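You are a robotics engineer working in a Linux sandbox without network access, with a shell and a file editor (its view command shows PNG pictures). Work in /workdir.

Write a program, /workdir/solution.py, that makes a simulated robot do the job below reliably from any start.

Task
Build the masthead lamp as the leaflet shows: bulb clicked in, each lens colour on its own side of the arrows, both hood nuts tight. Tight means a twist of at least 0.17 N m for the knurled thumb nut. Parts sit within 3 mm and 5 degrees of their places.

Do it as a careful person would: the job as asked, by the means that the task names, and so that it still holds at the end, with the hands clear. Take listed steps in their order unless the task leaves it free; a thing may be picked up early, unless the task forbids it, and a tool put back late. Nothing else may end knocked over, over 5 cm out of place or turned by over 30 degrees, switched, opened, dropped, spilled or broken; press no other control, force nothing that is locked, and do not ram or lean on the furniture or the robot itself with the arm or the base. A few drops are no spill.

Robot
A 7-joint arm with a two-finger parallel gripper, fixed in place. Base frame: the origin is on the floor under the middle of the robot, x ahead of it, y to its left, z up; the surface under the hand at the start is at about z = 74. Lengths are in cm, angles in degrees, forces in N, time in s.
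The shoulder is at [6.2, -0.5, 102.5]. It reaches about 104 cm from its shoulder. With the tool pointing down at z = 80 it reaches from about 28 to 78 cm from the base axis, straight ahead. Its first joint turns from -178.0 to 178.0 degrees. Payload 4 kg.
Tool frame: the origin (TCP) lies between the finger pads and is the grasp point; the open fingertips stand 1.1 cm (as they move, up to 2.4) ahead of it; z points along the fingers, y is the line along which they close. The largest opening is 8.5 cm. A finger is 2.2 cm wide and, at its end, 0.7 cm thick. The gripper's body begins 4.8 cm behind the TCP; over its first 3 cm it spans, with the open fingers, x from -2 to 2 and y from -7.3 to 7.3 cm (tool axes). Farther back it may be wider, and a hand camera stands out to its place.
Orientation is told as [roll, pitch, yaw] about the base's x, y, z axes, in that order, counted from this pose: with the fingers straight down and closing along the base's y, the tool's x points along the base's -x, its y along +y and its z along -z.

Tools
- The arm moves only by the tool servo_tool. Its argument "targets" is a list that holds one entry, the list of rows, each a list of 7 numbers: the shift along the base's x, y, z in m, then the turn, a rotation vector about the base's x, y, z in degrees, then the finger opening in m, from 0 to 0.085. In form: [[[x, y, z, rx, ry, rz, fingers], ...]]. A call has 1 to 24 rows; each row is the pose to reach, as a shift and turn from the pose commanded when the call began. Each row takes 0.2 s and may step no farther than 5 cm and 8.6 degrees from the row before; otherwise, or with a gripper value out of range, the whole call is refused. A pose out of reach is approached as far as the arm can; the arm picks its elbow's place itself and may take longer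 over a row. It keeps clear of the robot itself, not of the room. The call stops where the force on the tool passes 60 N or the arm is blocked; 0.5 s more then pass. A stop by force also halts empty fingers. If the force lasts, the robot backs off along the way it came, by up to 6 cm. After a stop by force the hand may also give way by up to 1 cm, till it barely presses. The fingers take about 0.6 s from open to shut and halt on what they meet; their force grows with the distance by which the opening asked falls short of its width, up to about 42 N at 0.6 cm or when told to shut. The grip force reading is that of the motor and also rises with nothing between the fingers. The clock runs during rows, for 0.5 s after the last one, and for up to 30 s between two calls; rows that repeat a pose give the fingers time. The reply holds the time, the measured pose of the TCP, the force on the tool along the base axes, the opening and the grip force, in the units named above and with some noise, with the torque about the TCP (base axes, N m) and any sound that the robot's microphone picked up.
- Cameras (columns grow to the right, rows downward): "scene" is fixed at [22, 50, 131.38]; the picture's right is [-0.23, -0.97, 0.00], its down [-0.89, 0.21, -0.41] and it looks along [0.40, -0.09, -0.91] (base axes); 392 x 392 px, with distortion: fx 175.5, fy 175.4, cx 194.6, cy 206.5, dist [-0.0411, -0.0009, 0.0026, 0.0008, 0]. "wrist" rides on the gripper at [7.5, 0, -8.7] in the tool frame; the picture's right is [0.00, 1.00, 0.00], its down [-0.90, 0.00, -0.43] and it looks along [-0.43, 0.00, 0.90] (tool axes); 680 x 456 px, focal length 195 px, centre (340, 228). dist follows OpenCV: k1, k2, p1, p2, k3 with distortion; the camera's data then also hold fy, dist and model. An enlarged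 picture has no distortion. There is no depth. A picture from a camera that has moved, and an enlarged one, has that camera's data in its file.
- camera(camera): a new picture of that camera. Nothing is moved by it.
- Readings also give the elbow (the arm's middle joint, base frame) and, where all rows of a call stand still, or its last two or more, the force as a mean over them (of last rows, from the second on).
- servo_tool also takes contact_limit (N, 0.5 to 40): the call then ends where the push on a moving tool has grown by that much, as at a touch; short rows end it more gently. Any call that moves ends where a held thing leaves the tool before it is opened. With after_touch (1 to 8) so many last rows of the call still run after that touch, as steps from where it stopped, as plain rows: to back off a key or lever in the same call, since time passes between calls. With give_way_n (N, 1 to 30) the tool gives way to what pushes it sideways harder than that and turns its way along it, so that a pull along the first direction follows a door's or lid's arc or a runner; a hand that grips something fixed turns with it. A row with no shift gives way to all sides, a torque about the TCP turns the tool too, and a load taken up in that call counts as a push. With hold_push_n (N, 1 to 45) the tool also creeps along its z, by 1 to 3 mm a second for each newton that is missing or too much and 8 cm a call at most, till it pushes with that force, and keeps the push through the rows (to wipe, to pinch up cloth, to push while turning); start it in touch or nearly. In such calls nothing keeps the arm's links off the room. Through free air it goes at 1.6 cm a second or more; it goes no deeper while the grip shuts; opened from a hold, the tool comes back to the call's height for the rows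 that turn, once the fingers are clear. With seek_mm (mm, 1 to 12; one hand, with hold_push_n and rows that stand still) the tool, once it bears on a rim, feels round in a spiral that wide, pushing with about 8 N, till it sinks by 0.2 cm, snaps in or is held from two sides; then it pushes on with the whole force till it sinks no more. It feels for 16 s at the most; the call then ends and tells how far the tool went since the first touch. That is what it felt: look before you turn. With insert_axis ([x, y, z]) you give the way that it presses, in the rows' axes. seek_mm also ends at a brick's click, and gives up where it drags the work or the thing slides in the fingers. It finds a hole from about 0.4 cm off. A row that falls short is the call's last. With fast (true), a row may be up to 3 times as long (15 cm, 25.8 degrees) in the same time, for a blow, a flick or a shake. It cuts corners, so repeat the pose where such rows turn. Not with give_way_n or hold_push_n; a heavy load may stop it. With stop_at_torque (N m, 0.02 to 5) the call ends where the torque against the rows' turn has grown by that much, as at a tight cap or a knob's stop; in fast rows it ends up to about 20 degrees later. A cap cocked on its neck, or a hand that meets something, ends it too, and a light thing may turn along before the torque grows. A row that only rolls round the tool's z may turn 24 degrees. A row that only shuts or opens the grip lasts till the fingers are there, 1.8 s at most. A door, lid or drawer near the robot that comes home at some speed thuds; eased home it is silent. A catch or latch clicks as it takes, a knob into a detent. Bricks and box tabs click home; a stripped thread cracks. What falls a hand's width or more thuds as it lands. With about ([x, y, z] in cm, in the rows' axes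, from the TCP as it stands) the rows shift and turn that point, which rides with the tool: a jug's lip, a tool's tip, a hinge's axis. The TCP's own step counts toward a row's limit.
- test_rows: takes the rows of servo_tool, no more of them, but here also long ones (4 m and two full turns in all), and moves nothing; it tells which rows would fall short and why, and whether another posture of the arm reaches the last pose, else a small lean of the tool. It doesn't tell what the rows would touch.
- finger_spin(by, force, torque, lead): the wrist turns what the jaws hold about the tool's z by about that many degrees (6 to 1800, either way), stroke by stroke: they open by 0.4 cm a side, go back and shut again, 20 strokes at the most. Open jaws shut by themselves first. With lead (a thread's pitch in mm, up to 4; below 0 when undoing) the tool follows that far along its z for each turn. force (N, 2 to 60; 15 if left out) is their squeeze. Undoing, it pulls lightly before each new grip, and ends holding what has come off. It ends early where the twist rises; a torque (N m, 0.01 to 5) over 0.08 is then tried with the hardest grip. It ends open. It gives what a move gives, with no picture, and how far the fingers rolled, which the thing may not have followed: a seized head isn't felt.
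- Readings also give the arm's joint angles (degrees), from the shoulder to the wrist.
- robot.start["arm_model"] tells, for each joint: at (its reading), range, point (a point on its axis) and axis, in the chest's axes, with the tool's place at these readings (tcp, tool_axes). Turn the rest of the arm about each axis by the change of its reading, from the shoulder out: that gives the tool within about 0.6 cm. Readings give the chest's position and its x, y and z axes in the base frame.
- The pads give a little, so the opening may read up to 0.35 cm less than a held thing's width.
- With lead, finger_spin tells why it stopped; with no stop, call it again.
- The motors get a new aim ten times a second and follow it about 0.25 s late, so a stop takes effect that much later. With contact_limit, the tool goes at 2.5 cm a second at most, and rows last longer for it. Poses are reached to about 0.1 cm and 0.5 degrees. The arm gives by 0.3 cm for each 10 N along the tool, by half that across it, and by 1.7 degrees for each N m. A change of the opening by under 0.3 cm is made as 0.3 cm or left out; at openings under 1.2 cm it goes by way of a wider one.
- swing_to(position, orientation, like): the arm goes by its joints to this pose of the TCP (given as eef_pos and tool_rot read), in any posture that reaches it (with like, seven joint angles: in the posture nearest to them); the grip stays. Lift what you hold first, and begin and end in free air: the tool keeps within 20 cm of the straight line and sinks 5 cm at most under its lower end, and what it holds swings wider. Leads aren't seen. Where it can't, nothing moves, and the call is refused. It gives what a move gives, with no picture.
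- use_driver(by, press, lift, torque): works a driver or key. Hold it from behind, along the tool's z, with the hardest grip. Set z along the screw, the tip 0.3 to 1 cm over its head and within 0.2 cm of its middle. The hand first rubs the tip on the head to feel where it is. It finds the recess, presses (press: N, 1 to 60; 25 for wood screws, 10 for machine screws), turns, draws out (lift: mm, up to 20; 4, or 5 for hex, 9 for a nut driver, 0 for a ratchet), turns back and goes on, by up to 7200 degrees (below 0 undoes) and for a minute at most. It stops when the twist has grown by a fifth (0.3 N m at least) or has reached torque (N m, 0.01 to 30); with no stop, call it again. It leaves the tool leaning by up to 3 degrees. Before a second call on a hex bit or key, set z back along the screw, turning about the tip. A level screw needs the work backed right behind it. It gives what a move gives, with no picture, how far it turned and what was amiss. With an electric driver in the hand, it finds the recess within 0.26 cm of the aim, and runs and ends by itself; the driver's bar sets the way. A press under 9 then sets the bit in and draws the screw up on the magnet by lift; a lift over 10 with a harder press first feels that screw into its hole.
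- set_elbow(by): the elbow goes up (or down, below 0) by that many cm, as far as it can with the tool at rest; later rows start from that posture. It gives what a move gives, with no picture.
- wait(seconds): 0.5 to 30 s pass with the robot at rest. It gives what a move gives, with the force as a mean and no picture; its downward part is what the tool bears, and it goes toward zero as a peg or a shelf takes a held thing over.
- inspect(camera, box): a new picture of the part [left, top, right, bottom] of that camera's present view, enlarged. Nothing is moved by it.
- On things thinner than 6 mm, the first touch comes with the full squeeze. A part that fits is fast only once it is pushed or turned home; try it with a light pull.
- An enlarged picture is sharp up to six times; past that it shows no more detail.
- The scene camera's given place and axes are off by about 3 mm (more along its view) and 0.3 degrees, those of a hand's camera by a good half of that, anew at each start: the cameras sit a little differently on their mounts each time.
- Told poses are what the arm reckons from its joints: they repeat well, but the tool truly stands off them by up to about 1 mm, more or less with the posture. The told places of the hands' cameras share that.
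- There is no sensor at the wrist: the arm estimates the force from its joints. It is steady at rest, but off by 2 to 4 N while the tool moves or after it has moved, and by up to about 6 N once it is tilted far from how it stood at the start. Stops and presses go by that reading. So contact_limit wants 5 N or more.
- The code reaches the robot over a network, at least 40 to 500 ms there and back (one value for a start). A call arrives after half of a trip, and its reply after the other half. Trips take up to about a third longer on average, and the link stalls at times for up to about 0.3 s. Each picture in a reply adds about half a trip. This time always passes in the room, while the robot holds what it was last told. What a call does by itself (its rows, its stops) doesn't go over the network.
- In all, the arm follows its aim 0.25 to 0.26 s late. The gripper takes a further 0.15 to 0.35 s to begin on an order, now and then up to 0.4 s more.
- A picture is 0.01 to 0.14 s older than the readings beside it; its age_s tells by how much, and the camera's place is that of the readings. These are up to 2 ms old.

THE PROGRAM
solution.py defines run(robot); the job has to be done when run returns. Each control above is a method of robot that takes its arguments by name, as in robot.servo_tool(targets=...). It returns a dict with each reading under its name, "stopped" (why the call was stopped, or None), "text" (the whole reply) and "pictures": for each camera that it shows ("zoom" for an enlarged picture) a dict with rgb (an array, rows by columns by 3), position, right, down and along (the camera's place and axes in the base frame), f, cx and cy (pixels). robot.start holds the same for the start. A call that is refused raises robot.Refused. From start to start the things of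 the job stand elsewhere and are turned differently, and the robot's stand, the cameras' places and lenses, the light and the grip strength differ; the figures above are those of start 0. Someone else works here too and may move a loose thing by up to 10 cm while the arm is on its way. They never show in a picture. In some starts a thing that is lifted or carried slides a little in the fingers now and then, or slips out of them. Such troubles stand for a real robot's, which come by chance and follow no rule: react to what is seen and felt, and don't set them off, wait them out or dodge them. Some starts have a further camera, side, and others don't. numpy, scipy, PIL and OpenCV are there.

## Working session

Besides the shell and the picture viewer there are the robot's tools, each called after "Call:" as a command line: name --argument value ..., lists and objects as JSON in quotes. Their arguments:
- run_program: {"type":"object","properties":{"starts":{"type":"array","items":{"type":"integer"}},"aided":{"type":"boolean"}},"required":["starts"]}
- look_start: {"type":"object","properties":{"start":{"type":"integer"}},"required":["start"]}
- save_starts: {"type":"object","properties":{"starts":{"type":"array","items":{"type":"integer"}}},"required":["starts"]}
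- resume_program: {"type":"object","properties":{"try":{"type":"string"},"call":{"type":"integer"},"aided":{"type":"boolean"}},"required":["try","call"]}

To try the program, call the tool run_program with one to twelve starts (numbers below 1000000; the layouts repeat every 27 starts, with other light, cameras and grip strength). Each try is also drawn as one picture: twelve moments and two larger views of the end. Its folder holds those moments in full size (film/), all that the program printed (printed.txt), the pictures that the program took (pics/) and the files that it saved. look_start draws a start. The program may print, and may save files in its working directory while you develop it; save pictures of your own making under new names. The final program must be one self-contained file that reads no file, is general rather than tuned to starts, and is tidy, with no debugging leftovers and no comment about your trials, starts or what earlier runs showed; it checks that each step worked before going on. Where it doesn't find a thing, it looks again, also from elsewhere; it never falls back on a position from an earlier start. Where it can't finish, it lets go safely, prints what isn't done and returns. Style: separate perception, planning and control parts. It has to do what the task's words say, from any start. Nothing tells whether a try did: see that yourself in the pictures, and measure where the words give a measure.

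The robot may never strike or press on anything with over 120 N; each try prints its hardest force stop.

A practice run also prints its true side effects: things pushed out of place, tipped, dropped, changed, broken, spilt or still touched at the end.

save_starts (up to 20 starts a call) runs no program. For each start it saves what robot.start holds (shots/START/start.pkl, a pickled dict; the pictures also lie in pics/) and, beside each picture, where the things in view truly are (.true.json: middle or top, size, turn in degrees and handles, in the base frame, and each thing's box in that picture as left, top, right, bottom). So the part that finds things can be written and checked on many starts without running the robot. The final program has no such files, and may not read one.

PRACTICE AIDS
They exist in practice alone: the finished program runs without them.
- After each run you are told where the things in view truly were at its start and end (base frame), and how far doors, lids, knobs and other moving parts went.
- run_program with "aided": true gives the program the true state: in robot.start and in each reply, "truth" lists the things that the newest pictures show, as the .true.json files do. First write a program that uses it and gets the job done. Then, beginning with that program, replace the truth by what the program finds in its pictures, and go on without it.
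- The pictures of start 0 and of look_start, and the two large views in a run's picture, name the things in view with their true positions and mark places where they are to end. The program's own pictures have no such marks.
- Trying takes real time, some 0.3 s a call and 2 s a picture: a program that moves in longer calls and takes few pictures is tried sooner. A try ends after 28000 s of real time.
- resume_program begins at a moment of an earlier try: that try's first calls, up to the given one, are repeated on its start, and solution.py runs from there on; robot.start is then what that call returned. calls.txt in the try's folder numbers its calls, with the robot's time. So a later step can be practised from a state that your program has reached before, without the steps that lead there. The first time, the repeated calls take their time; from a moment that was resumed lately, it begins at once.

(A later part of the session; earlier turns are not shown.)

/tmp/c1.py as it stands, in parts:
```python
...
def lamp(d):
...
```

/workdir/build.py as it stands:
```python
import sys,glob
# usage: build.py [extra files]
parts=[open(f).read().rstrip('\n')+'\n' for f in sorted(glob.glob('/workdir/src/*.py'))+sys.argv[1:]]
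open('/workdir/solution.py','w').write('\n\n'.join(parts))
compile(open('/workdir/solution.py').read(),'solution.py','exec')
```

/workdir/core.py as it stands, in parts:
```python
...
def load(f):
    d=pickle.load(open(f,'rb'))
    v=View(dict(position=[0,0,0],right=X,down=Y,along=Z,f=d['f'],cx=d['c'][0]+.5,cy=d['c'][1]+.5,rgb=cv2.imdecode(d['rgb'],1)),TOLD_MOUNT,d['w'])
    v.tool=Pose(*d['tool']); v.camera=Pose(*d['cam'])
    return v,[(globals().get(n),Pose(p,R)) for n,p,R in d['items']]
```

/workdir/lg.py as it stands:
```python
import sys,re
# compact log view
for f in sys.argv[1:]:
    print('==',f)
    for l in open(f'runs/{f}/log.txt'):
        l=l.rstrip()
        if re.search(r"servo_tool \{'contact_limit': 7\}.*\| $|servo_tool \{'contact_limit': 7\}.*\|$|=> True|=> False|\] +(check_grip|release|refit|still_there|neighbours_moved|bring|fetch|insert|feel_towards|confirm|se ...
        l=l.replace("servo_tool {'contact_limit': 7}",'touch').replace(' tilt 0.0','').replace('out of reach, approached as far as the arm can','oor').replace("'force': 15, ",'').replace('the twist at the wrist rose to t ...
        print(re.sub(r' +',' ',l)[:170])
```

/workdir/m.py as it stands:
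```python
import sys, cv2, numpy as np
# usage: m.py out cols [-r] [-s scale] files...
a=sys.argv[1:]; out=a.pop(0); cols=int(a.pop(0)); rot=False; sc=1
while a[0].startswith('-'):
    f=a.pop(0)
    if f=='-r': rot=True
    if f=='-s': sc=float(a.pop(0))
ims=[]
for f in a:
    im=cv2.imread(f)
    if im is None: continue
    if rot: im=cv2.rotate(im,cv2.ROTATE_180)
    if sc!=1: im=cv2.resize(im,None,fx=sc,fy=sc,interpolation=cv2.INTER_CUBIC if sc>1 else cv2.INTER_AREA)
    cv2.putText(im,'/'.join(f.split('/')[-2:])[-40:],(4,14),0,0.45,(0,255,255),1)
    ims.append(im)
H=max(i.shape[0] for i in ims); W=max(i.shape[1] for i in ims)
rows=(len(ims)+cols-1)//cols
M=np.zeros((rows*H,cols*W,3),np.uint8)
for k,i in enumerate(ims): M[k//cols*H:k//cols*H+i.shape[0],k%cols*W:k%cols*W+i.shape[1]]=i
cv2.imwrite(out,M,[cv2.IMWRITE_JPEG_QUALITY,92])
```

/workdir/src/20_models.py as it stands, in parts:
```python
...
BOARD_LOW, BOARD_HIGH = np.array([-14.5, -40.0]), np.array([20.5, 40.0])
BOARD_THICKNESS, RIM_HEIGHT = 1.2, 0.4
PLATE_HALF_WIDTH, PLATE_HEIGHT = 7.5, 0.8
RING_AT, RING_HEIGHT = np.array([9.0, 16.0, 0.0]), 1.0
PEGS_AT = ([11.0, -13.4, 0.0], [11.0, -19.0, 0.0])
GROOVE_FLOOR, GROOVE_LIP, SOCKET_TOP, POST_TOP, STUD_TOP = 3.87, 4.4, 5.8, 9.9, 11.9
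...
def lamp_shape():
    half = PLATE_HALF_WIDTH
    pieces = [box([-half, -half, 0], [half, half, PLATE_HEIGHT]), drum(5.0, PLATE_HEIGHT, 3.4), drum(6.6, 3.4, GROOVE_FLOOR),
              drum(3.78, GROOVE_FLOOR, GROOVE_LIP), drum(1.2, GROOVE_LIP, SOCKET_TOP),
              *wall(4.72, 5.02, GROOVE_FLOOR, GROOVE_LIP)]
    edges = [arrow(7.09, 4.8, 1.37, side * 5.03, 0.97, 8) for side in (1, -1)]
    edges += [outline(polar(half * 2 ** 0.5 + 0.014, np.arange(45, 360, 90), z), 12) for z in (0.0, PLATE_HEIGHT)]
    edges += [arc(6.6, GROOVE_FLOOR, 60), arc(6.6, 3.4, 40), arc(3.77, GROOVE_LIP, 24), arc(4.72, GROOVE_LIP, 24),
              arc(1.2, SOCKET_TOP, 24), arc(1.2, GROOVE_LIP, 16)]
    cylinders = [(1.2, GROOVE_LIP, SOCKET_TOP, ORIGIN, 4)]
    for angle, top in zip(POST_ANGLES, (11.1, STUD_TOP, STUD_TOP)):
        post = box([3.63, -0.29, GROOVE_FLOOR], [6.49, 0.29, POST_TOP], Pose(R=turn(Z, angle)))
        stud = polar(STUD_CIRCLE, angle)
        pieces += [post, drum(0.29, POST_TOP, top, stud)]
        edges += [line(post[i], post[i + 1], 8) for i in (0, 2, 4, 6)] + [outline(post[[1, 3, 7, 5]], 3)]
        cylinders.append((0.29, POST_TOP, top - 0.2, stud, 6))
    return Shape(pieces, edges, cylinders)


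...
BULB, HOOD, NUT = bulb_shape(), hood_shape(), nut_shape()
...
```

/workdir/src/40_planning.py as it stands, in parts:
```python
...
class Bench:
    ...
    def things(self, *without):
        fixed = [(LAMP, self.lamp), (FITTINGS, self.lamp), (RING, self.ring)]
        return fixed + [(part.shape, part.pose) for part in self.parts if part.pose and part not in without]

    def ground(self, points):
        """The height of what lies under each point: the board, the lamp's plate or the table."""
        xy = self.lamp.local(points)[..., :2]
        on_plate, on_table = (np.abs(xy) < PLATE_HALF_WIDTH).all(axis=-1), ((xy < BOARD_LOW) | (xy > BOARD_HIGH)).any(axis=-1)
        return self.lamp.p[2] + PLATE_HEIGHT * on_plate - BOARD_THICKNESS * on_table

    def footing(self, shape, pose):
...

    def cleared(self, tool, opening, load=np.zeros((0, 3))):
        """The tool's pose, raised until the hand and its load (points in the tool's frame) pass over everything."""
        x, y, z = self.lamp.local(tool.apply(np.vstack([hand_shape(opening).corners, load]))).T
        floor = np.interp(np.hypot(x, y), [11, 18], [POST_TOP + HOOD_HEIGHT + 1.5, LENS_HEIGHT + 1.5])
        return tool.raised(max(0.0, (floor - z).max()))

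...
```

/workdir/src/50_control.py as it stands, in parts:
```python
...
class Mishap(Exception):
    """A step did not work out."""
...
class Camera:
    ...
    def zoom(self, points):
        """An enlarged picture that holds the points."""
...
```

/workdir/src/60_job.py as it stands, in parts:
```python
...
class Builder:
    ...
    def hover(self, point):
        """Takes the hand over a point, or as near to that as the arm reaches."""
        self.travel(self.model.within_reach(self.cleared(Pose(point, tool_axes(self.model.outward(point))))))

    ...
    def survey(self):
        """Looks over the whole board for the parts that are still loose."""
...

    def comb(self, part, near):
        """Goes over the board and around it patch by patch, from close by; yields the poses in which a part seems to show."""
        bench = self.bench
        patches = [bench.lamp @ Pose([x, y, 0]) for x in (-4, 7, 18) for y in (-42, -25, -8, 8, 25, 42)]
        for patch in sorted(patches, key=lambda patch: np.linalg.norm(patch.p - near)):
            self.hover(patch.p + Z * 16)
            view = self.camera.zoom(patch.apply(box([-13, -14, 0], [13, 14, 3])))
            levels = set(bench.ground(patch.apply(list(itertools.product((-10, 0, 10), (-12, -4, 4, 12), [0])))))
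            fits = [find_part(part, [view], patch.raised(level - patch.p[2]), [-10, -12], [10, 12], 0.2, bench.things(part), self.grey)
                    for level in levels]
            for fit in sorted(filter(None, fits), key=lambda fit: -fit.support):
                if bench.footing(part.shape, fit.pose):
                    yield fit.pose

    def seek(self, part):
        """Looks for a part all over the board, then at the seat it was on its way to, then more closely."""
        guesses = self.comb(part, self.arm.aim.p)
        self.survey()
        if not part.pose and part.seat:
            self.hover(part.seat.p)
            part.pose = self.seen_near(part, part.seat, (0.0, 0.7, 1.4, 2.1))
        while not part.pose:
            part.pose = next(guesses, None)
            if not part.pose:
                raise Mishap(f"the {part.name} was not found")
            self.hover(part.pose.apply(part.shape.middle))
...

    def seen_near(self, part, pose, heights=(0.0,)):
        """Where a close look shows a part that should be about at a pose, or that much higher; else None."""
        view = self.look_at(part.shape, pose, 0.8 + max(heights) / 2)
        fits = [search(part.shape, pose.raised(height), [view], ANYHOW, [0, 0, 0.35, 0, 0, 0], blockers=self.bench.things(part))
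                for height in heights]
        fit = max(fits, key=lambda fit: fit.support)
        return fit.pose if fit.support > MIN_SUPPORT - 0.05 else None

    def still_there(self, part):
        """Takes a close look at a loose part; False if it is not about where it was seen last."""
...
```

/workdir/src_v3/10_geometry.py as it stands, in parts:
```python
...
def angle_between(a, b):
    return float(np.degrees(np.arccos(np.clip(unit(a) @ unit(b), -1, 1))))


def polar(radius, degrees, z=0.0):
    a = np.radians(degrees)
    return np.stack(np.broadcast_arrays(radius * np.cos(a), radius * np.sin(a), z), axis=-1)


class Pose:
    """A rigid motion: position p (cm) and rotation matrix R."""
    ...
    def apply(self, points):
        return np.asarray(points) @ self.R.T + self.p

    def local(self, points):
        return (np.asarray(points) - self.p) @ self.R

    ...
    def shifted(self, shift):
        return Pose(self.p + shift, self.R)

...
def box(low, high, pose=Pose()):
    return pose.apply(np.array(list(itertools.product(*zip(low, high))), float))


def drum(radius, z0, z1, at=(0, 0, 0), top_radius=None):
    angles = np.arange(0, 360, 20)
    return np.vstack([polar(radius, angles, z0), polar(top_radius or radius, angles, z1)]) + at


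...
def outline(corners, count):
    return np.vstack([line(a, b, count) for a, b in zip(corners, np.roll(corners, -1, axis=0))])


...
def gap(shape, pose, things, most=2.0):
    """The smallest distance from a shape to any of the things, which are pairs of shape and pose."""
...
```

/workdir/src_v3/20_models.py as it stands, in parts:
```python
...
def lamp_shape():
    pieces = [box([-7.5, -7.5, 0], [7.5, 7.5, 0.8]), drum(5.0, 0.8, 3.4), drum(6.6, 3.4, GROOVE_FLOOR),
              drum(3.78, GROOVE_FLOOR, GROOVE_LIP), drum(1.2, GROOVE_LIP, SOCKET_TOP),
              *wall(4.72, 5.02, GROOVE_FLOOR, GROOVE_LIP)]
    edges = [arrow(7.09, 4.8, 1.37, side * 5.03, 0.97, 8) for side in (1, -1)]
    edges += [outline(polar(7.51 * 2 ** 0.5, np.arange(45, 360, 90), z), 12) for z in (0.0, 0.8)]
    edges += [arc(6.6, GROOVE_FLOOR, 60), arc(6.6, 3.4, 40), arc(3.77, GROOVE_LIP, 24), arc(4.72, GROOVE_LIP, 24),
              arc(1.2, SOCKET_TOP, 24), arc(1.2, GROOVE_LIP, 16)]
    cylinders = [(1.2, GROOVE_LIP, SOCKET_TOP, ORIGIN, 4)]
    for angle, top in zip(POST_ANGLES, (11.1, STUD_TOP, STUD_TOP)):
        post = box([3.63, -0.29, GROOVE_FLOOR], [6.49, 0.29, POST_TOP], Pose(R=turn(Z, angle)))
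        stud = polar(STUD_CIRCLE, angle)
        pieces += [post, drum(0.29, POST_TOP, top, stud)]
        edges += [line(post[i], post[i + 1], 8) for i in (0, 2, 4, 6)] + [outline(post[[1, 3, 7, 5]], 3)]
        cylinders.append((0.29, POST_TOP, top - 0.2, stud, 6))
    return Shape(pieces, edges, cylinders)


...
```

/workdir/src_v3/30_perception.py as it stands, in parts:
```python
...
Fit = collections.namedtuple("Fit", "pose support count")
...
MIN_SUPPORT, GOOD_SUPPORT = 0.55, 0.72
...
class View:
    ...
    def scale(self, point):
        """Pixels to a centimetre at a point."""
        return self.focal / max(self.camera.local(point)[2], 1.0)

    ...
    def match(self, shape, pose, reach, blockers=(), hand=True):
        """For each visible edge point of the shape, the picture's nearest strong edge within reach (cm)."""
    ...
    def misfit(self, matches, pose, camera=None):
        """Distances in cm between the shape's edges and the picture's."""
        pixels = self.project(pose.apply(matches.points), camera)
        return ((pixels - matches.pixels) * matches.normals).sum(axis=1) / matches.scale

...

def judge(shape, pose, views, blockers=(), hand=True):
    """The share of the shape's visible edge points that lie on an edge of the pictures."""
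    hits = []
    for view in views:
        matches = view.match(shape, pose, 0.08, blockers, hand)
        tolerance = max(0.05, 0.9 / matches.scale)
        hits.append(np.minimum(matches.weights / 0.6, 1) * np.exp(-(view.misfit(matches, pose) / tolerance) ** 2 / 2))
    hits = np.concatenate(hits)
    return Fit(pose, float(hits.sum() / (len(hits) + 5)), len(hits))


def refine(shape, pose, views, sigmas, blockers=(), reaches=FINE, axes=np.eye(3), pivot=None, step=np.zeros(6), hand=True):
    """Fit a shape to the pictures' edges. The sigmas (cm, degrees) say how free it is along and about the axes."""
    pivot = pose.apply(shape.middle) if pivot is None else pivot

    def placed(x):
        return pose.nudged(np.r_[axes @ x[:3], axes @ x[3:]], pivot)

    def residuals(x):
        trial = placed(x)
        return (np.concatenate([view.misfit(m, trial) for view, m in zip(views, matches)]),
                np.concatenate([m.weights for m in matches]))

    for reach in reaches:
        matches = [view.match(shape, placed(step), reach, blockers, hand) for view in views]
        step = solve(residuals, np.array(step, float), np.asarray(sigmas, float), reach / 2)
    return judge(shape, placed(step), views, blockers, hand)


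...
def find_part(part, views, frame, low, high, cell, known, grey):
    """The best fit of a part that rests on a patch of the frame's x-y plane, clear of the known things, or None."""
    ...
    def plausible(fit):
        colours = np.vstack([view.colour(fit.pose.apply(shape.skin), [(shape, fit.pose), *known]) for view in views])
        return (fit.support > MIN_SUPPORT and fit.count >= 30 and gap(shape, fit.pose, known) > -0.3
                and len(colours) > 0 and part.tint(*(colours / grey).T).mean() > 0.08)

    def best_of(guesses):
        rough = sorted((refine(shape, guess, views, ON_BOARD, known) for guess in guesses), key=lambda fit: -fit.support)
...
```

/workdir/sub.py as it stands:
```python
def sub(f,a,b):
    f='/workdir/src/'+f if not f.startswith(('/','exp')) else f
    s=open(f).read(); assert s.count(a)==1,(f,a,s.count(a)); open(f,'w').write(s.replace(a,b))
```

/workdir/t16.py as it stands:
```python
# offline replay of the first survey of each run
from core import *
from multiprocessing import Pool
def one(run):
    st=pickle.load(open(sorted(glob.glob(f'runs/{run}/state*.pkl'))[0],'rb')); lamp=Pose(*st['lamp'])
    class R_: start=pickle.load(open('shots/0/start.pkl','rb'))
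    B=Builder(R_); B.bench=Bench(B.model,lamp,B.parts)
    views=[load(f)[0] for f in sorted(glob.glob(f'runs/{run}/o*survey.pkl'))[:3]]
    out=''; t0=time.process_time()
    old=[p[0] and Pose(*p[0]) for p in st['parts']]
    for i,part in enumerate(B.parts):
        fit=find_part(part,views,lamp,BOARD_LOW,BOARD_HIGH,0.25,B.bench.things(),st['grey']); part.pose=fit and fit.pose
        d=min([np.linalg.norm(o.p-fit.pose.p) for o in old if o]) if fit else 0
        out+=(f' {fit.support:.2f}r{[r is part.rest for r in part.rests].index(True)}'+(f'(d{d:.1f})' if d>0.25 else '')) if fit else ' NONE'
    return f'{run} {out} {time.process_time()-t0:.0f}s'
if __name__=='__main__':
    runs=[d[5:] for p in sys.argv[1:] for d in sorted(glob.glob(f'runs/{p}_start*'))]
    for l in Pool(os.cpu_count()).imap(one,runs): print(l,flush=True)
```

```bash
cd /workdir && python3 lg.py 034_start25 | tail -40; python3 m.py v/a.jpg 3 -s 0.66 $(ls runs/034_start25/o*.jpg | grep -v survey | tail -9)
```

```text
== 034_start25
[226 471s] seek nut
[226 471s] survey
[232 479s] find nut None
[232 479s] find nut None
[234 495s] find nut ('0.60/129', 'P([-14.98 1.33 2.04] 0.7 tilt 90.0)')
[234 495s] find nut None
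[236 501s] find nut None
[236 501s] find nut None
[238 505s] find nut ('0.60/131', 'P([-14.84 -6.62 2.04] -2.4 tilt 90.0)')
[238 505s] find nut None
[240 510s] find nut ('0.57/139', 'P([-14.95 36.34 1.24] 9.8 tilt 90.0)')
[242 514s] find nut None
[244 522s] find nut None
[244 522s] find nut None
[246 527s] find nut None
[248 530s] find nut ('0.58/149', 'P([25.19 6.83 0.04] -97.8 tilt 90.0)')
[248 530s] find nut ('0.58/149', 'P([24.56 6.92 1.24] -97.5 tilt 90.0)')
[250 536s] find nut ('0.66/142', 'P([25.54 6.81 0.04] 111.1 tilt 90.0)')
[250 536s] choose -> ['G(tilt 45 cost 3.8 op 3.9)', 'P([10. 24. 0.] 60.1)'] 0.1s
[253 543s] find nut ('0.59/123', 'P([23.91 8.55 0.04] 1.9 tilt 90.0)')
[253 543s] choose -> None 0.0s
[253 543s] detour -> ['G(tilt 102 cost 1.0 op 3.9)', 'P([12.52 23.49 1.2 ] 46.9 tilt 90.0)'] 0.2s
[255 550s] find nut ('0.56/142', 'P([25.13 7.89 0.04] -100.1 tilt 90.0)')
[255 550s] choose -> ['G(tilt 45 cost 3.8 op 3.9)', 'P([10. 24. 0.] 60.1)'] 0.1s
[257 555s] find nut None
[257 555s] seek nut
[257 555s] survey
[263 569s] find nut None
[263 569s] find nut None
[265 589s] find nut ('0.58/149', 'P([25.24 6.91 0.04] -97.7 tilt 90.0)')
[265 589s] find nut ('0.59/148', 'P([24.58 7. 1.24] -97.9 tilt 90.0)')
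[267 596s] find nut ('0.66/143', 'P([25.7 6.99 0.04] 110.8 tilt 90.0)')
[267 596s] choose -> ['G(tilt 45 cost 3.8 op 3.9)', 'P([10. 24. 0.] 60.1)'] 0.1s
[270 602s] find nut ('0.56/115', 'P([25.33 7.04 0.04] 98.0 tilt 90.0)')
[270 602s] take nut G(tilt 45 cost 3.8 op 3.9)
[273 612s] refine NUT 0.34/111 d(tool) [ 0. 0.01 -0. ] [-0.02 0. -0.02]
[273 612s] MISHAP the nut is not between the fingers
```

View /workdir/v/a.jpg

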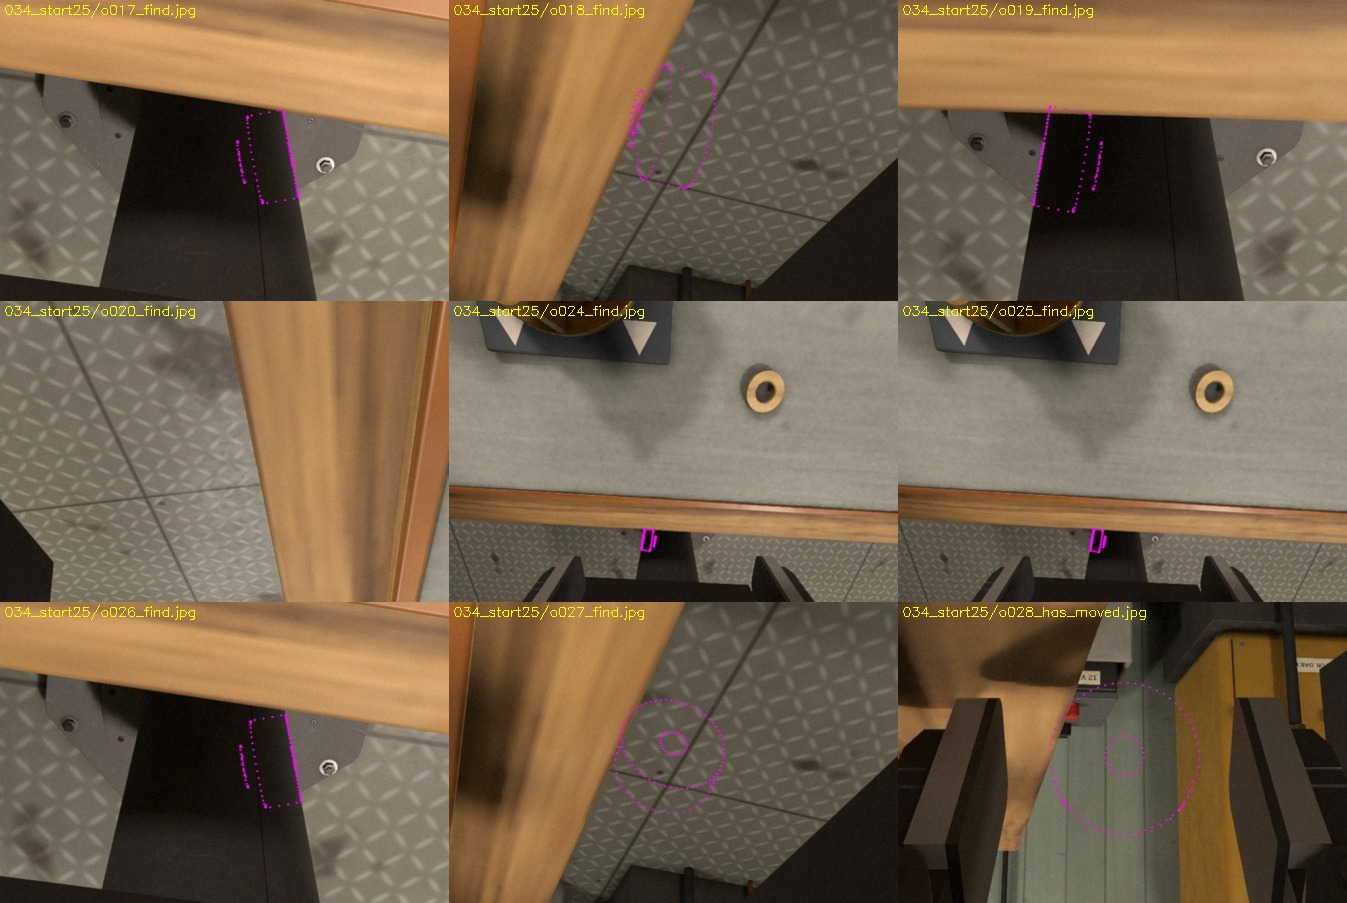

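```bash
cd /workdir && cat core.py | head -40; cat > t20.py <<'E'
import glob,pickle,sys,numpy as np,cv2
from core import *
import core
S=core.S if hasattr(core,'S') else core
def measures(v,shape,pose):
    m=v.match(shape,pose,0.08)
    tol=max(0.05,0.9/m.scale)
    hits=np.minimum(m.weights/0.6,1)*np.exp(-(v.misfit(m,pose)/tol)**2/2)
    ang=np.degrees(np.arctan2(m.normals[:,1],m.normals[:,0]))
    worst=min(hits[k].mean() for a in range(0,180,15) for k in [np.abs((ang-a+90)%180-90)<30] if k.sum()>=6)
    off=np.mean([judge(shape,pose.shifted(polar(0.2,a)),[v]).support for a in range(0,360,60)])
    return hits.sum()/(len(hits)+5),worst,off
for f in sorted(glob.glob('runs/03[1-4]_*/o*_find.pkl')):
    v,items=load(f)
    if not items or items[0][0] is not NUT: continue
    shape,pose=items[0]
    s,w,o=measures(v,shape,pose)
    print(f[5:-9],f'{s:.2f} worst {w:.2f} off {o:.2f} diff {s-o:.2f} tilt {angle_between(pose.R[:,2],Z):.0f} scale {v.scale(pose.p):.0f}')
E
python3 t20.py 2>&1 | awk '{print}' | grep -v "tilt 0 scale [4-9][0-9]" 
```

```text
import pickle, sys, glob, json, time, os
for f in sorted(glob.glob('/workdir/src/*.py')): exec(compile(open(f).read(),f,'exec'))
np.set_printoptions(precision=2,suppress=True,linewidth=170)
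NOMINAL=Pose([7.5,0,-8.7],Rotation.from_matrix(np.array([[0,1,0],[-0.9027,0,-0.4302],[-0.4302,0,0.9027]]).T).as_matrix())
def truth(s):
    T={}
    for f in glob.glob(f'/workdir/shots/{s}/pics/*.true.json'):
        for t in json.load(open(f))['things']: T[(t['name'],tuple(t['centre']))]=t
    return list(T.values())
def lamp_of(T):
    b=[t for t in T if 'base' in t['name']]
    return Pose([*b[0]['centre'][:2],b[0]['foot_top_z'][0]],turn(Z,b[0]['yaw']-90)) if b else None
def overlay(v,items,S=1,hand=True):
    im=cv2.resize(np.ascontiguousarray(v.rgb[:,:,::-1]),None,fx=S,fy=S,interpolation=cv2.INTER_CUBIC)
    cols=[(255,0,255),(0,255,255),(255,255,0),(0,255,0),(0,128,255),(255,128,0),(255,255,255),(0,0,255)]
    for k,(shape,pose) in enumerate(items):
        E=shape.edges(pose.local(v.camera.p)); P=pose.apply(E[:,:3]); P=P[v.sees(P,[(shape,pose)],hand)]
        for u in v.project(P): cv2.circle(im,tuple((((u+.5)*S-.5)*16).astype(int)),12,cols[k%8],-1,cv2.LINE_AA,4)
    return im
def grid(ims,cols,name='/workdir/v/a.jpg'):
    ims=list(ims); ims=ims+[ims[0]*0]*(-len(ims)%cols)
    cv2.imwrite(name,np.vstack([np.hstack(ims[i:i+cols]) for i in range(0,len(ims),cols)]),[1,92])
def load(f):
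    d=pickle.load(open(f,'rb'))
    v=View(dict(position=[0,0,0],right=X,down=Y,along=Z,f=d['f'],cx=d['c'][0]+.5,cy=d['c'][1]+.5,rgb=cv2.imdecode(d['rgb'],1)),TOLD_MOUNT,d['w'])
    v.tool=Pose(*d['tool']); v.camera=Pose(*d['cam'])
    return v,[(globals().get(n),Pose(p,R)) for n,p,R in d['items']]
031_start18/o062 0.68 worst 0.60 off 0.45 diff 0.22 tilt 180 scale 51
031_start18/o068 0.68 worst 0.65 off 0.39 diff 0.29 tilt 90 scale 59
031_start18/o077 0.71 worst 0.69 off 0.54 diff 0.17 tilt 180 scale 63
031_start18/o082 0.71 worst 0.68 off 0.54 diff 0.17 tilt 180 scale 64
031_start18/o088 0.89 worst 0.91 off 0.50 diff 0.39 tilt 90 scale 50
031_start18/o089 0.82 worst 0.77 off 0.50 diff 0.32 tilt 90 scale 52
031_start18/o094 0.79 worst 0.79 off 0.42 diff 0.36 tilt 90 scale 58
031_start18/o102 0.67 worst 0.61 off 0.43 diff 0.24 tilt 180 scale 46
031_start18/o108 0.76 worst 0.67 off 0.52 diff 0.24 tilt 90 scale 51
031_start18/o109 0.89 worst 0.89 off 0.47 diff 0.42 tilt 90 scale 53
031_start18/o110 0.82 worst 0.79 off 0.51 diff 0.32 tilt 90 scale 53
031_start18/o113 0.85 worst 0.83 off 0.37 diff 0.48 tilt 90 scale 56
031_start18/o121 0.89 worst 0.90 off 0.40 diff 0.49 tilt 90 scale 54
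031_start18/o124 0.92 worst 0.87 off 0.52 diff 0.39 tilt 90 scale 52
031_start24/o052 0.65 worst 0.63 off 0.47 diff 0.18 tilt 90 scale 50
031_start24/o070 0.69 worst 0.65 off 0.48 diff 0.21 tilt 180 scale 54
031_start24/o076 0.76 worst 0.75 off 0.43 diff 0.33 tilt 90 scale 62
031_start24/o079 0.79 worst 0.70 off 0.36 diff 0.43 tilt 90 scale 60
033_start25/o010 0.72 worst 0.67 off 0.35 diff 0.37 tilt 0 scale 11
033_start25/o017 0.66 worst 0.07 off 0.20 diff 0.46 tilt 90 scale 17
034_start25/o004 0.60 worst 0.25 off 0.40 diff 0.19 tilt 90 scale 20
034_start25/o008 0.60 worst 0.12 off 0.34 diff 0.26 tilt 90 scale 15
034_start25/o010 0.57 worst 0.08 off 0.37 diff 0.20 tilt 90 scale 16
034_start25/o015 0.58 worst 0.15 off 0.22 diff 0.35 tilt 90 scale 13
034_start25/o016 0.58 worst 0.16 off 0.21 diff 0.37 tilt 90 scale 13
034_start25/o017 0.66 worst 0.12 off 0.23 diff 0.43 tilt 90 scale 54
034_start25/o018 0.59 worst 0.52 off 0.45 diff 0.14 tilt 90 scale 68
034_start25/o019 0.56 worst 0.18 off 0.24 diff 0.31 tilt 90 scale 60
034_start25/o024 0.58 worst 0.01 off 0.22 diff 0.36 tilt 90 scale 13
034_start25/o025 0.59 worst 0.15 off 0.22 diff 0.37 tilt 90 scale 13
034_start25/o026 0.66 worst 0.00 off 0.22 diff 0.44 tilt 90 scale 54
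034_start25/o027 0.56 worst 0.50 off 0.45 diff 0.11 tilt 90 scale 60
```

```bash
cd /workdir && python3 - <<'E'
from sub import sub
s=open('src/30_perception.py').read()
a=s.index("def judge("); b=s.index("def refine(")
s=s[:a]+'''def agreement(shape, pose, views, blockers=(), hand=True):
    """For each visible edge point of the shape: how well it lies on an edge of the pictures, and its normal there."""
    hits, normals = [], []
    for view in views:
        matches = view.match(shape, pose, 0.08, blockers, hand)
        tolerance = max(0.05, 0.9 / matches.scale)
        hits.append(np.minimum(matches.weights / 0.6, 1) * np.exp(-(view.misfit(matches, pose) / tolerance) ** 2 / 2))
        normals.append(matches.normals)
    return np.concatenate(hits), np.vstack(normals)


def judge(shape, pose, views, blockers=(), hand=True):
    """The share of the shape's visible edge points that lie on an edge of the pictures."""
    hits, _ = agreement(shape, pose, views, blockers, hand)
    return Fit(pose, float(hits.sum() / (len(hits) + 5)), len(hits))


def weakest_side(shape, pose, views, blockers):
    """That share among the edges of the direction that fits least; it is low where mere stripes mimic a part."""
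    hits, normals = agreement(shape, pose, views, blockers)
    sides = np.abs(polar(1.0, np.arange(0, 180, 15))[:, :2] @ normals.T) > np.cos(np.radians(30))
    return min(hits[side].mean() for side in sides if side.sum() >= 6)


'''+s[b:]
open('src/30_perception.py','w').write(s)
E
cat > t21.py <<'E'
import glob,collections
from core import *
R=collections.defaultdict(list)
for f in sorted(glob.glob('runs/0[23][0-9]_*/o*_find.pkl')):
    if f[5:8] in('033','034'): continue
    v,items=load(f)
    if not items or items[0][0] is None: continue
    shape,pose=items[0]
    n=next(k for k,x in globals().items() if x is shape and k.isupper())
    R['close '+n].append((round(weakest_side(shape,pose,[v],[]),2),f[5:-9]))
for d in sorted(glob.glob('runs/0[23][0-9]_*')):
    fs=sorted(glob.glob(d+'/o*_survey.pkl'))
    for i in range(0,len(fs)-2,3):
        L=[load(f) for f in fs[i:i+3]]; items=L[0][1]
        for shape,pose in items:
            if pose.p[2]>77 and shape is not NUT and abs(pose.R[2,2])>.9 or pose.p[2]>80: continue
            n=next(k for k,x in globals().items() if x is shape and k.isupper())
            R['survey '+n].append((round(weakest_side(shape,pose,[l[0] for l in L],[it for it in items if it[1] is not pose]),2),fs[i][5:-11]))
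for k,v in sorted(R.items()): print(k,len(v),[(float(a),b) for a,b in sorted(v)[:4]])
E
python3 t21.py
```

```text
close BULB 78 [(0.54, '021_start0/o010'), (0.55, '021_start7/o017'), (0.57, '025_start12/o015'), (0.69, '022_start22/o029')]
close HOOD 32 [(0.7, '029_start9/o079'), (0.71, '031_start24/o044'), (0.72, '025_start9/o040'), (0.74, '031_start23/o036')]
close NUT 102 [(0.46, '029_start9/o022'), (0.57, '029_start9/o113'), (0.59, '029_start9/o108'), (0.6, '031_start18/o062')]
close SIDE_LENS 67 [(0.55, '029_start9/o038'), (0.65, '021_start0/o034'), (0.65, '026_start9/o011'), (0.72, '022_start16/o024')]
close STERN_LENS 34 [(0.58, '029_start9/o057'), (0.67, '029_start9/o067'), (0.76, '031_start25/o041'), (0.77, '031_start18/o036')]
survey BULB 34 [(0.47, '031_start24/o001'), (0.5, '021_start7/o001'), (0.5, '022_start16/o001'), (0.53, '022_start6/o001')]
survey HOOD 79 [(0.66, '022_start16/o047'), (0.67, '022_start16/o001'), (0.68, '031_start23/o001'), (0.69, '025_start11/o001')]
survey NUT 180 [(0.25, '029_start9/o064'), (0.26, '031_start18/o085'), (0.39, '031_start18/o105'), (0.43, '029_start9/o054')]
survey SIDE_LENS 146 [(0.27, '025_start15/o001'), (0.37, '029_start9/o023'), (0.39, '025_start14/o046'), (0.43, '025_start14/o001')]
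survey STERN_LENS 76 [(0.46, '022_start6/o001'), (0.49, '022_start22/o001'), (0.49, '029_start9/o054'), (0.52, '021_start7/o001')]
```

```bash
cd /workdir && python3 - <<'E'
from sub import sub
sub('30_perception.py',"""        return (fit.support > MIN_SUPPORT and fit.count >= 30 and gap(shape, fit.pose, known) > -0.3
                and len(colours) > 0 and part.tint(*(colours / grey).T).mean() > 0.08)
""","""        return (fit.support > MIN_SUPPORT and fit.count >= 30 and gap(shape, fit.pose, known) > -0.3
                and len(colours) > 0 and part.tint(*(colours / grey).T).mean() > 0.08
                and weakest_side(shape, fit.pose, views, known) > (0.35 if len(views) == 1 else 0.2))
""")
sub('30_perception.py',"return min(hits[side].mean() for side in sides if side.sum() >= 6)","return min((hits[side].mean() for side in sides if side.sum() >= 6), default=0.0)")
sub('20_models.py',"BOARD_THICKNESS, RIM_HEIGHT = 1.2, 0.4\nPLATE_HALF_WIDTH, PLATE_HEIGHT = 7.5, 0.8\n","BOARD_THICKNESS, RIM_HEIGHT = 1.2, 0.4\n")
sub('20_models.py',"""    half = PLATE_HALF_WIDTH
    pieces = [box([-half, -half, 0], [half, half, PLATE_HEIGHT]), drum(5.0, PLATE_HEIGHT, 3.4), drum(6.6, 3.4, GROOVE_FLOOR),
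""","""    pieces = [box([-7.5, -7.5, 0], [7.5, 7.5, 0.8]), drum(5.0, 0.8, 3.4), drum(6.6, 3.4, GROOVE_FLOOR),
""")
sub('20_models.py',"outline(polar(half * 2 ** 0.5 + 0.014, np.arange(45, 360, 90), z), 12) for z in (0.0, PLATE_HEIGHT)]","outline(polar(7.51 * 2 ** 0.5, np.arange(45, 360, 90), z), 12) for z in (0.0, 0.8)]")
sub('40_planning.py','''        """The height of what lies under each point: the board, the lamp's plate or the table."""
        xy = self.lamp.local(points)[..., :2]
        on_plate, on_table = (np.abs(xy) < PLATE_HALF_WIDTH).all(axis=-1), ((xy < BOARD_LOW) | (xy > BOARD_HIGH)).any(axis=-1)
        return self.lamp.p[2] + PLATE_HEIGHT * on_plate - BOARD_THICKNESS * on_table
''','''        """The height of the board or the table under each point."""
        xy = self.lamp.local(points)[..., :2]
        return self.lamp.p[2] - BOARD_THICKNESS * ((xy < BOARD_LOW) | (xy > BOARD_HIGH)).any(axis=-1)
''')
sub('40_planning.py','''    def cleared(self, tool, opening''','''    def patches(self, near):
        """Frames and half sizes of patches that cover the board and then the table around it, each lot the nearest first."""
        board = [([x, y, 0], [11, 12]) for x in (-5, 12) for y in (-30, -10, 10, 30)]
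        table = [([x, y, -BOARD_THICKNESS], [10, 11]) for x in (-4, 13) for y in (-51, 51)]
        table += [([22.5, y, -BOARD_THICKNESS], [1.5, 12]) for y in (-30, -10, 10, 30)]
        return [(self.lamp @ Pose(at), np.array(half)) for lot in (board, table)
                for at, half in sorted(lot, key=lambda patch: np.linalg.norm(self.lamp.apply(patch[0]) - near))]

    def cleared(self, tool, opening''')
s=open('src/60_job.py').read()
a=s.index("    def comb(self"); b=s.index("    def seen_near(self")
s=s[:a]+'''    def comb(self, part, near):
        """Goes over the board and around it patch by patch until a part shows and a close look bears that out."""
        for frame, half in self.bench.patches(near):
            self.hover(frame.p + Z * 16)
            view = self.camera.zoom(frame.apply(box([*(-half - 2), 0], [*(half + 2), 3])))
            fit = find_part(part, [view], frame, -half, half, 0.2, self.bench.things(part), self.grey)
            if fit:
                part.pose = fit.pose
                self.hover(part.pose.apply(part.shape.middle))
                self.still_there(part)
            if part.pose:
                return
        raise Mishap(f"the {part.name} was not found")

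    def seek(self, part):
        """Looks for a part all over the board, then at the seat it was on its way to, then more closely."""
        lost_near = self.arm.aim.p
        self.survey()
        if not part.pose and part.seat:
            self.hover(part.seat.p)
            part.pose = self.seen_near(part, part.seat, (0.0, 0.7, 1.4, 2.1))
        if not part.pose:
            self.comb(part, lost_near)

'''+s[b:]
open('src/60_job.py','w').write(s)
E
python3 resume.py 033_start25 226 'L=b.bench.lamp
for n in b.nuts:
    n.pose=None
n=b.nuts[1]
g=b.fetch(n,any_yaw(L@Pose([8,-22,0]))); b.lower(g); b.release(g)
a=b.arm; b.hover(L.apply([8,22,25]))
j=np.array(a.reading["joint angles"]); print(j)
like=j+[0,0,0,0,180,0,-180 if j[6]>0 else 180]; like[5]*=-1
robot.swing_to(position=a.aim.p.tolist(),orientation=a.reading["tool_rot"],like=like.tolist()); a.rest(); print(a.reading["joint angles"],a.strayed())
b.recover(); print(a.reading["joint angles"],a.strayed())'
```

```text
(no output)
```

Call:
resume_program --try "033_start25" --call 226

```text
start 25: the program ran to its end; ended at 660 s after 68 calls; force stops 0; side effects: none; picture: runs/035_start25/film.png
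truly, at the start (base frame, cm): red sector lens middle [57.5, -20.1, 78.2], turned 110.0 degrees; green sector lens middle [49.0, 44.5, 78.2], turned 103.0 degrees; white sector lens middle [37.6, 42.4, 78.2], turned -176.0 degrees; lamp hood middle [42.9, -19.3, 76.8], turned 160.0 degrees; masthead bulb middle [53.0, -7.5, 76.2], turned -159.0 degrees; knurled thumb nut middle [36.6, 1.8, 75.9], turned -18.0 degrees; knurled thumb nut middle [38.7, 30.1, 75.9], turned 82.0 degrees; masthead lamp base middle [53.5, 10.0, 81.1], turned -90.0 degrees; lamp work board middle [50.5, 10.0, 75.1], turned -90.0 degrees
truly, at the end (base frame, cm): red sector lens middle [51.6, 7.0, 82.2], turned -124.0 degrees; green sector lens middle [51.5, 12.9, 82.2], turned 124.0 degrees; white sector lens middle [56.7, 10.1, 82.2], turned 0.0 degrees; lamp hood middle [52.7, 10.0, 86.8], turned -90.0 degrees; knurled thumb nut middle [60.0, 3.4, 76.9], turned -44.0 degrees; knurled thumb nut middle [45.6, 31.9, 75.9], turned 166.0 degrees; masthead lamp base middle [53.5, 10.0, 81.1], turned -90.0 degrees; lamp work board middle [50.5, 10.0, 75.1], turned -90.0 degrees; masthead lamp leaflet middle [82.2, 6.7, 87.3], turned -100.0 degrees
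[-4.  16.6 17.4 95.9 -5.3 68.2  5.7]
[-3.2, 16.8, 18.4, 95.6, 174.2, -68.6, -174.0] True
[-17.8, 16.6, -0.9, 95.3, 0.2, 68.0, 0.0] False
```

```bash
cd /workdir && python3 lg.py 035_start25 | tail -34 | cut -c1-150
```

```text
== 035_start25
[226 471s] seek nut
[226 471s] survey
[232 479s] find nut None
[232 479s] find nut None
[234 495s] find nut None
[236 498s] find nut None
[238 503s] find nut None
[240 507s] find nut ('0.70/149', 'P([-10.92 41.67 1.24] -179.7 tilt 90.0)')
[242 511s] search NUT 0.34/125 d(tool) [ 0.02 0.03 -0.04] [0.44 0.83 0.7 ]
[244 515s] find nut None
[246 522s] find nut None
[248 530s] find nut None
[250 534s] find nut None
[252 540s] find nut None
[254 543s] find nut None
[257 551s] find nut None
[259 556s] find nut None
[262 566s] find nut None
[265 577s] find nut None
[268 588s] find nut None
[270 590s] find nut ('0.70/115', 'P([ 10.01 -43.95 -1.2 ] -0.1)')
[272 595s] find nut ('0.77/114', 'P([ 10.01 -43.96 -1.2 ] -0.2)')
[272 595s] choose -> ['G(tilt 0 cost 0.0 op 3.9)', 'P([ 8. -22. 0.] -15.0)'] 0.5s
[275 601s] find nut ('0.76/114', 'P([ 10.02 -43.96 -1.2 ] 3.6)')
[275 601s] take nut G(tilt 0 cost 0.0 op 3.9)
[278 608s] refine NUT 0.82/114 d(tool) [0.03 0.01 0. ] [-0. 0. 0.]
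[279 610s] lower P([ 8. -22. 0.] -15.0)
[282 615s] fingers NUT 0.84/83 d(tool) [0.03 0.03 0.01] [-0.04 -0.19 0.03]
[285 619s] > touch at [ 8.02 -21.9 2.54] F [-0.7, 0.6, 0.9] w 2.41 | stopped in row 10: touch
[285 622s] => 0.01
[290 643s] recover
```

```bash
cd /workdir && python3 build.py exp/debug.py && python3 -c "import solution" && grep -c _b64 solution.py; python3 t16.py 031 2>&1 | tail -12
```

```text
0
031_start17  0.77r0 0.76r0 0.85r0 0.79r0 0.69r1 0.79r0 0.77r0 39s
031_start18  0.81r0 0.90r0 0.90r0 0.82r0 0.78r1 0.85r0 0.82r0 37s
031_start20  0.80r0 0.89r0 0.77r0 0.82r0 0.74r1 0.80r0 0.75r0 35s
031_start21  0.77r0 0.74r0 0.82r0 0.85r0 0.75r1 0.80r0 0.76r0 36s
031_start23  0.70r0 0.67r0 0.83r0 0.77r0 0.74r1 0.74r0 0.71r0 38s
031_start24  0.76r0 0.76r0 0.77r0 0.78r0 0.71r1 0.76r0 0.74r0 38s
031_start25  0.79r0 0.77r0 0.75r0 0.77r0 0.75r1 0.78r0 0.78r0 33s
031_start3  0.80r0 0.83r0 0.84r0 0.81r0 0.79r1 0.83r0 0.76r0 35s
031_start8  0.79r0 0.87r0 0.85r0 0.85r0 NONE 0.83r0 0.75r0 35s
```

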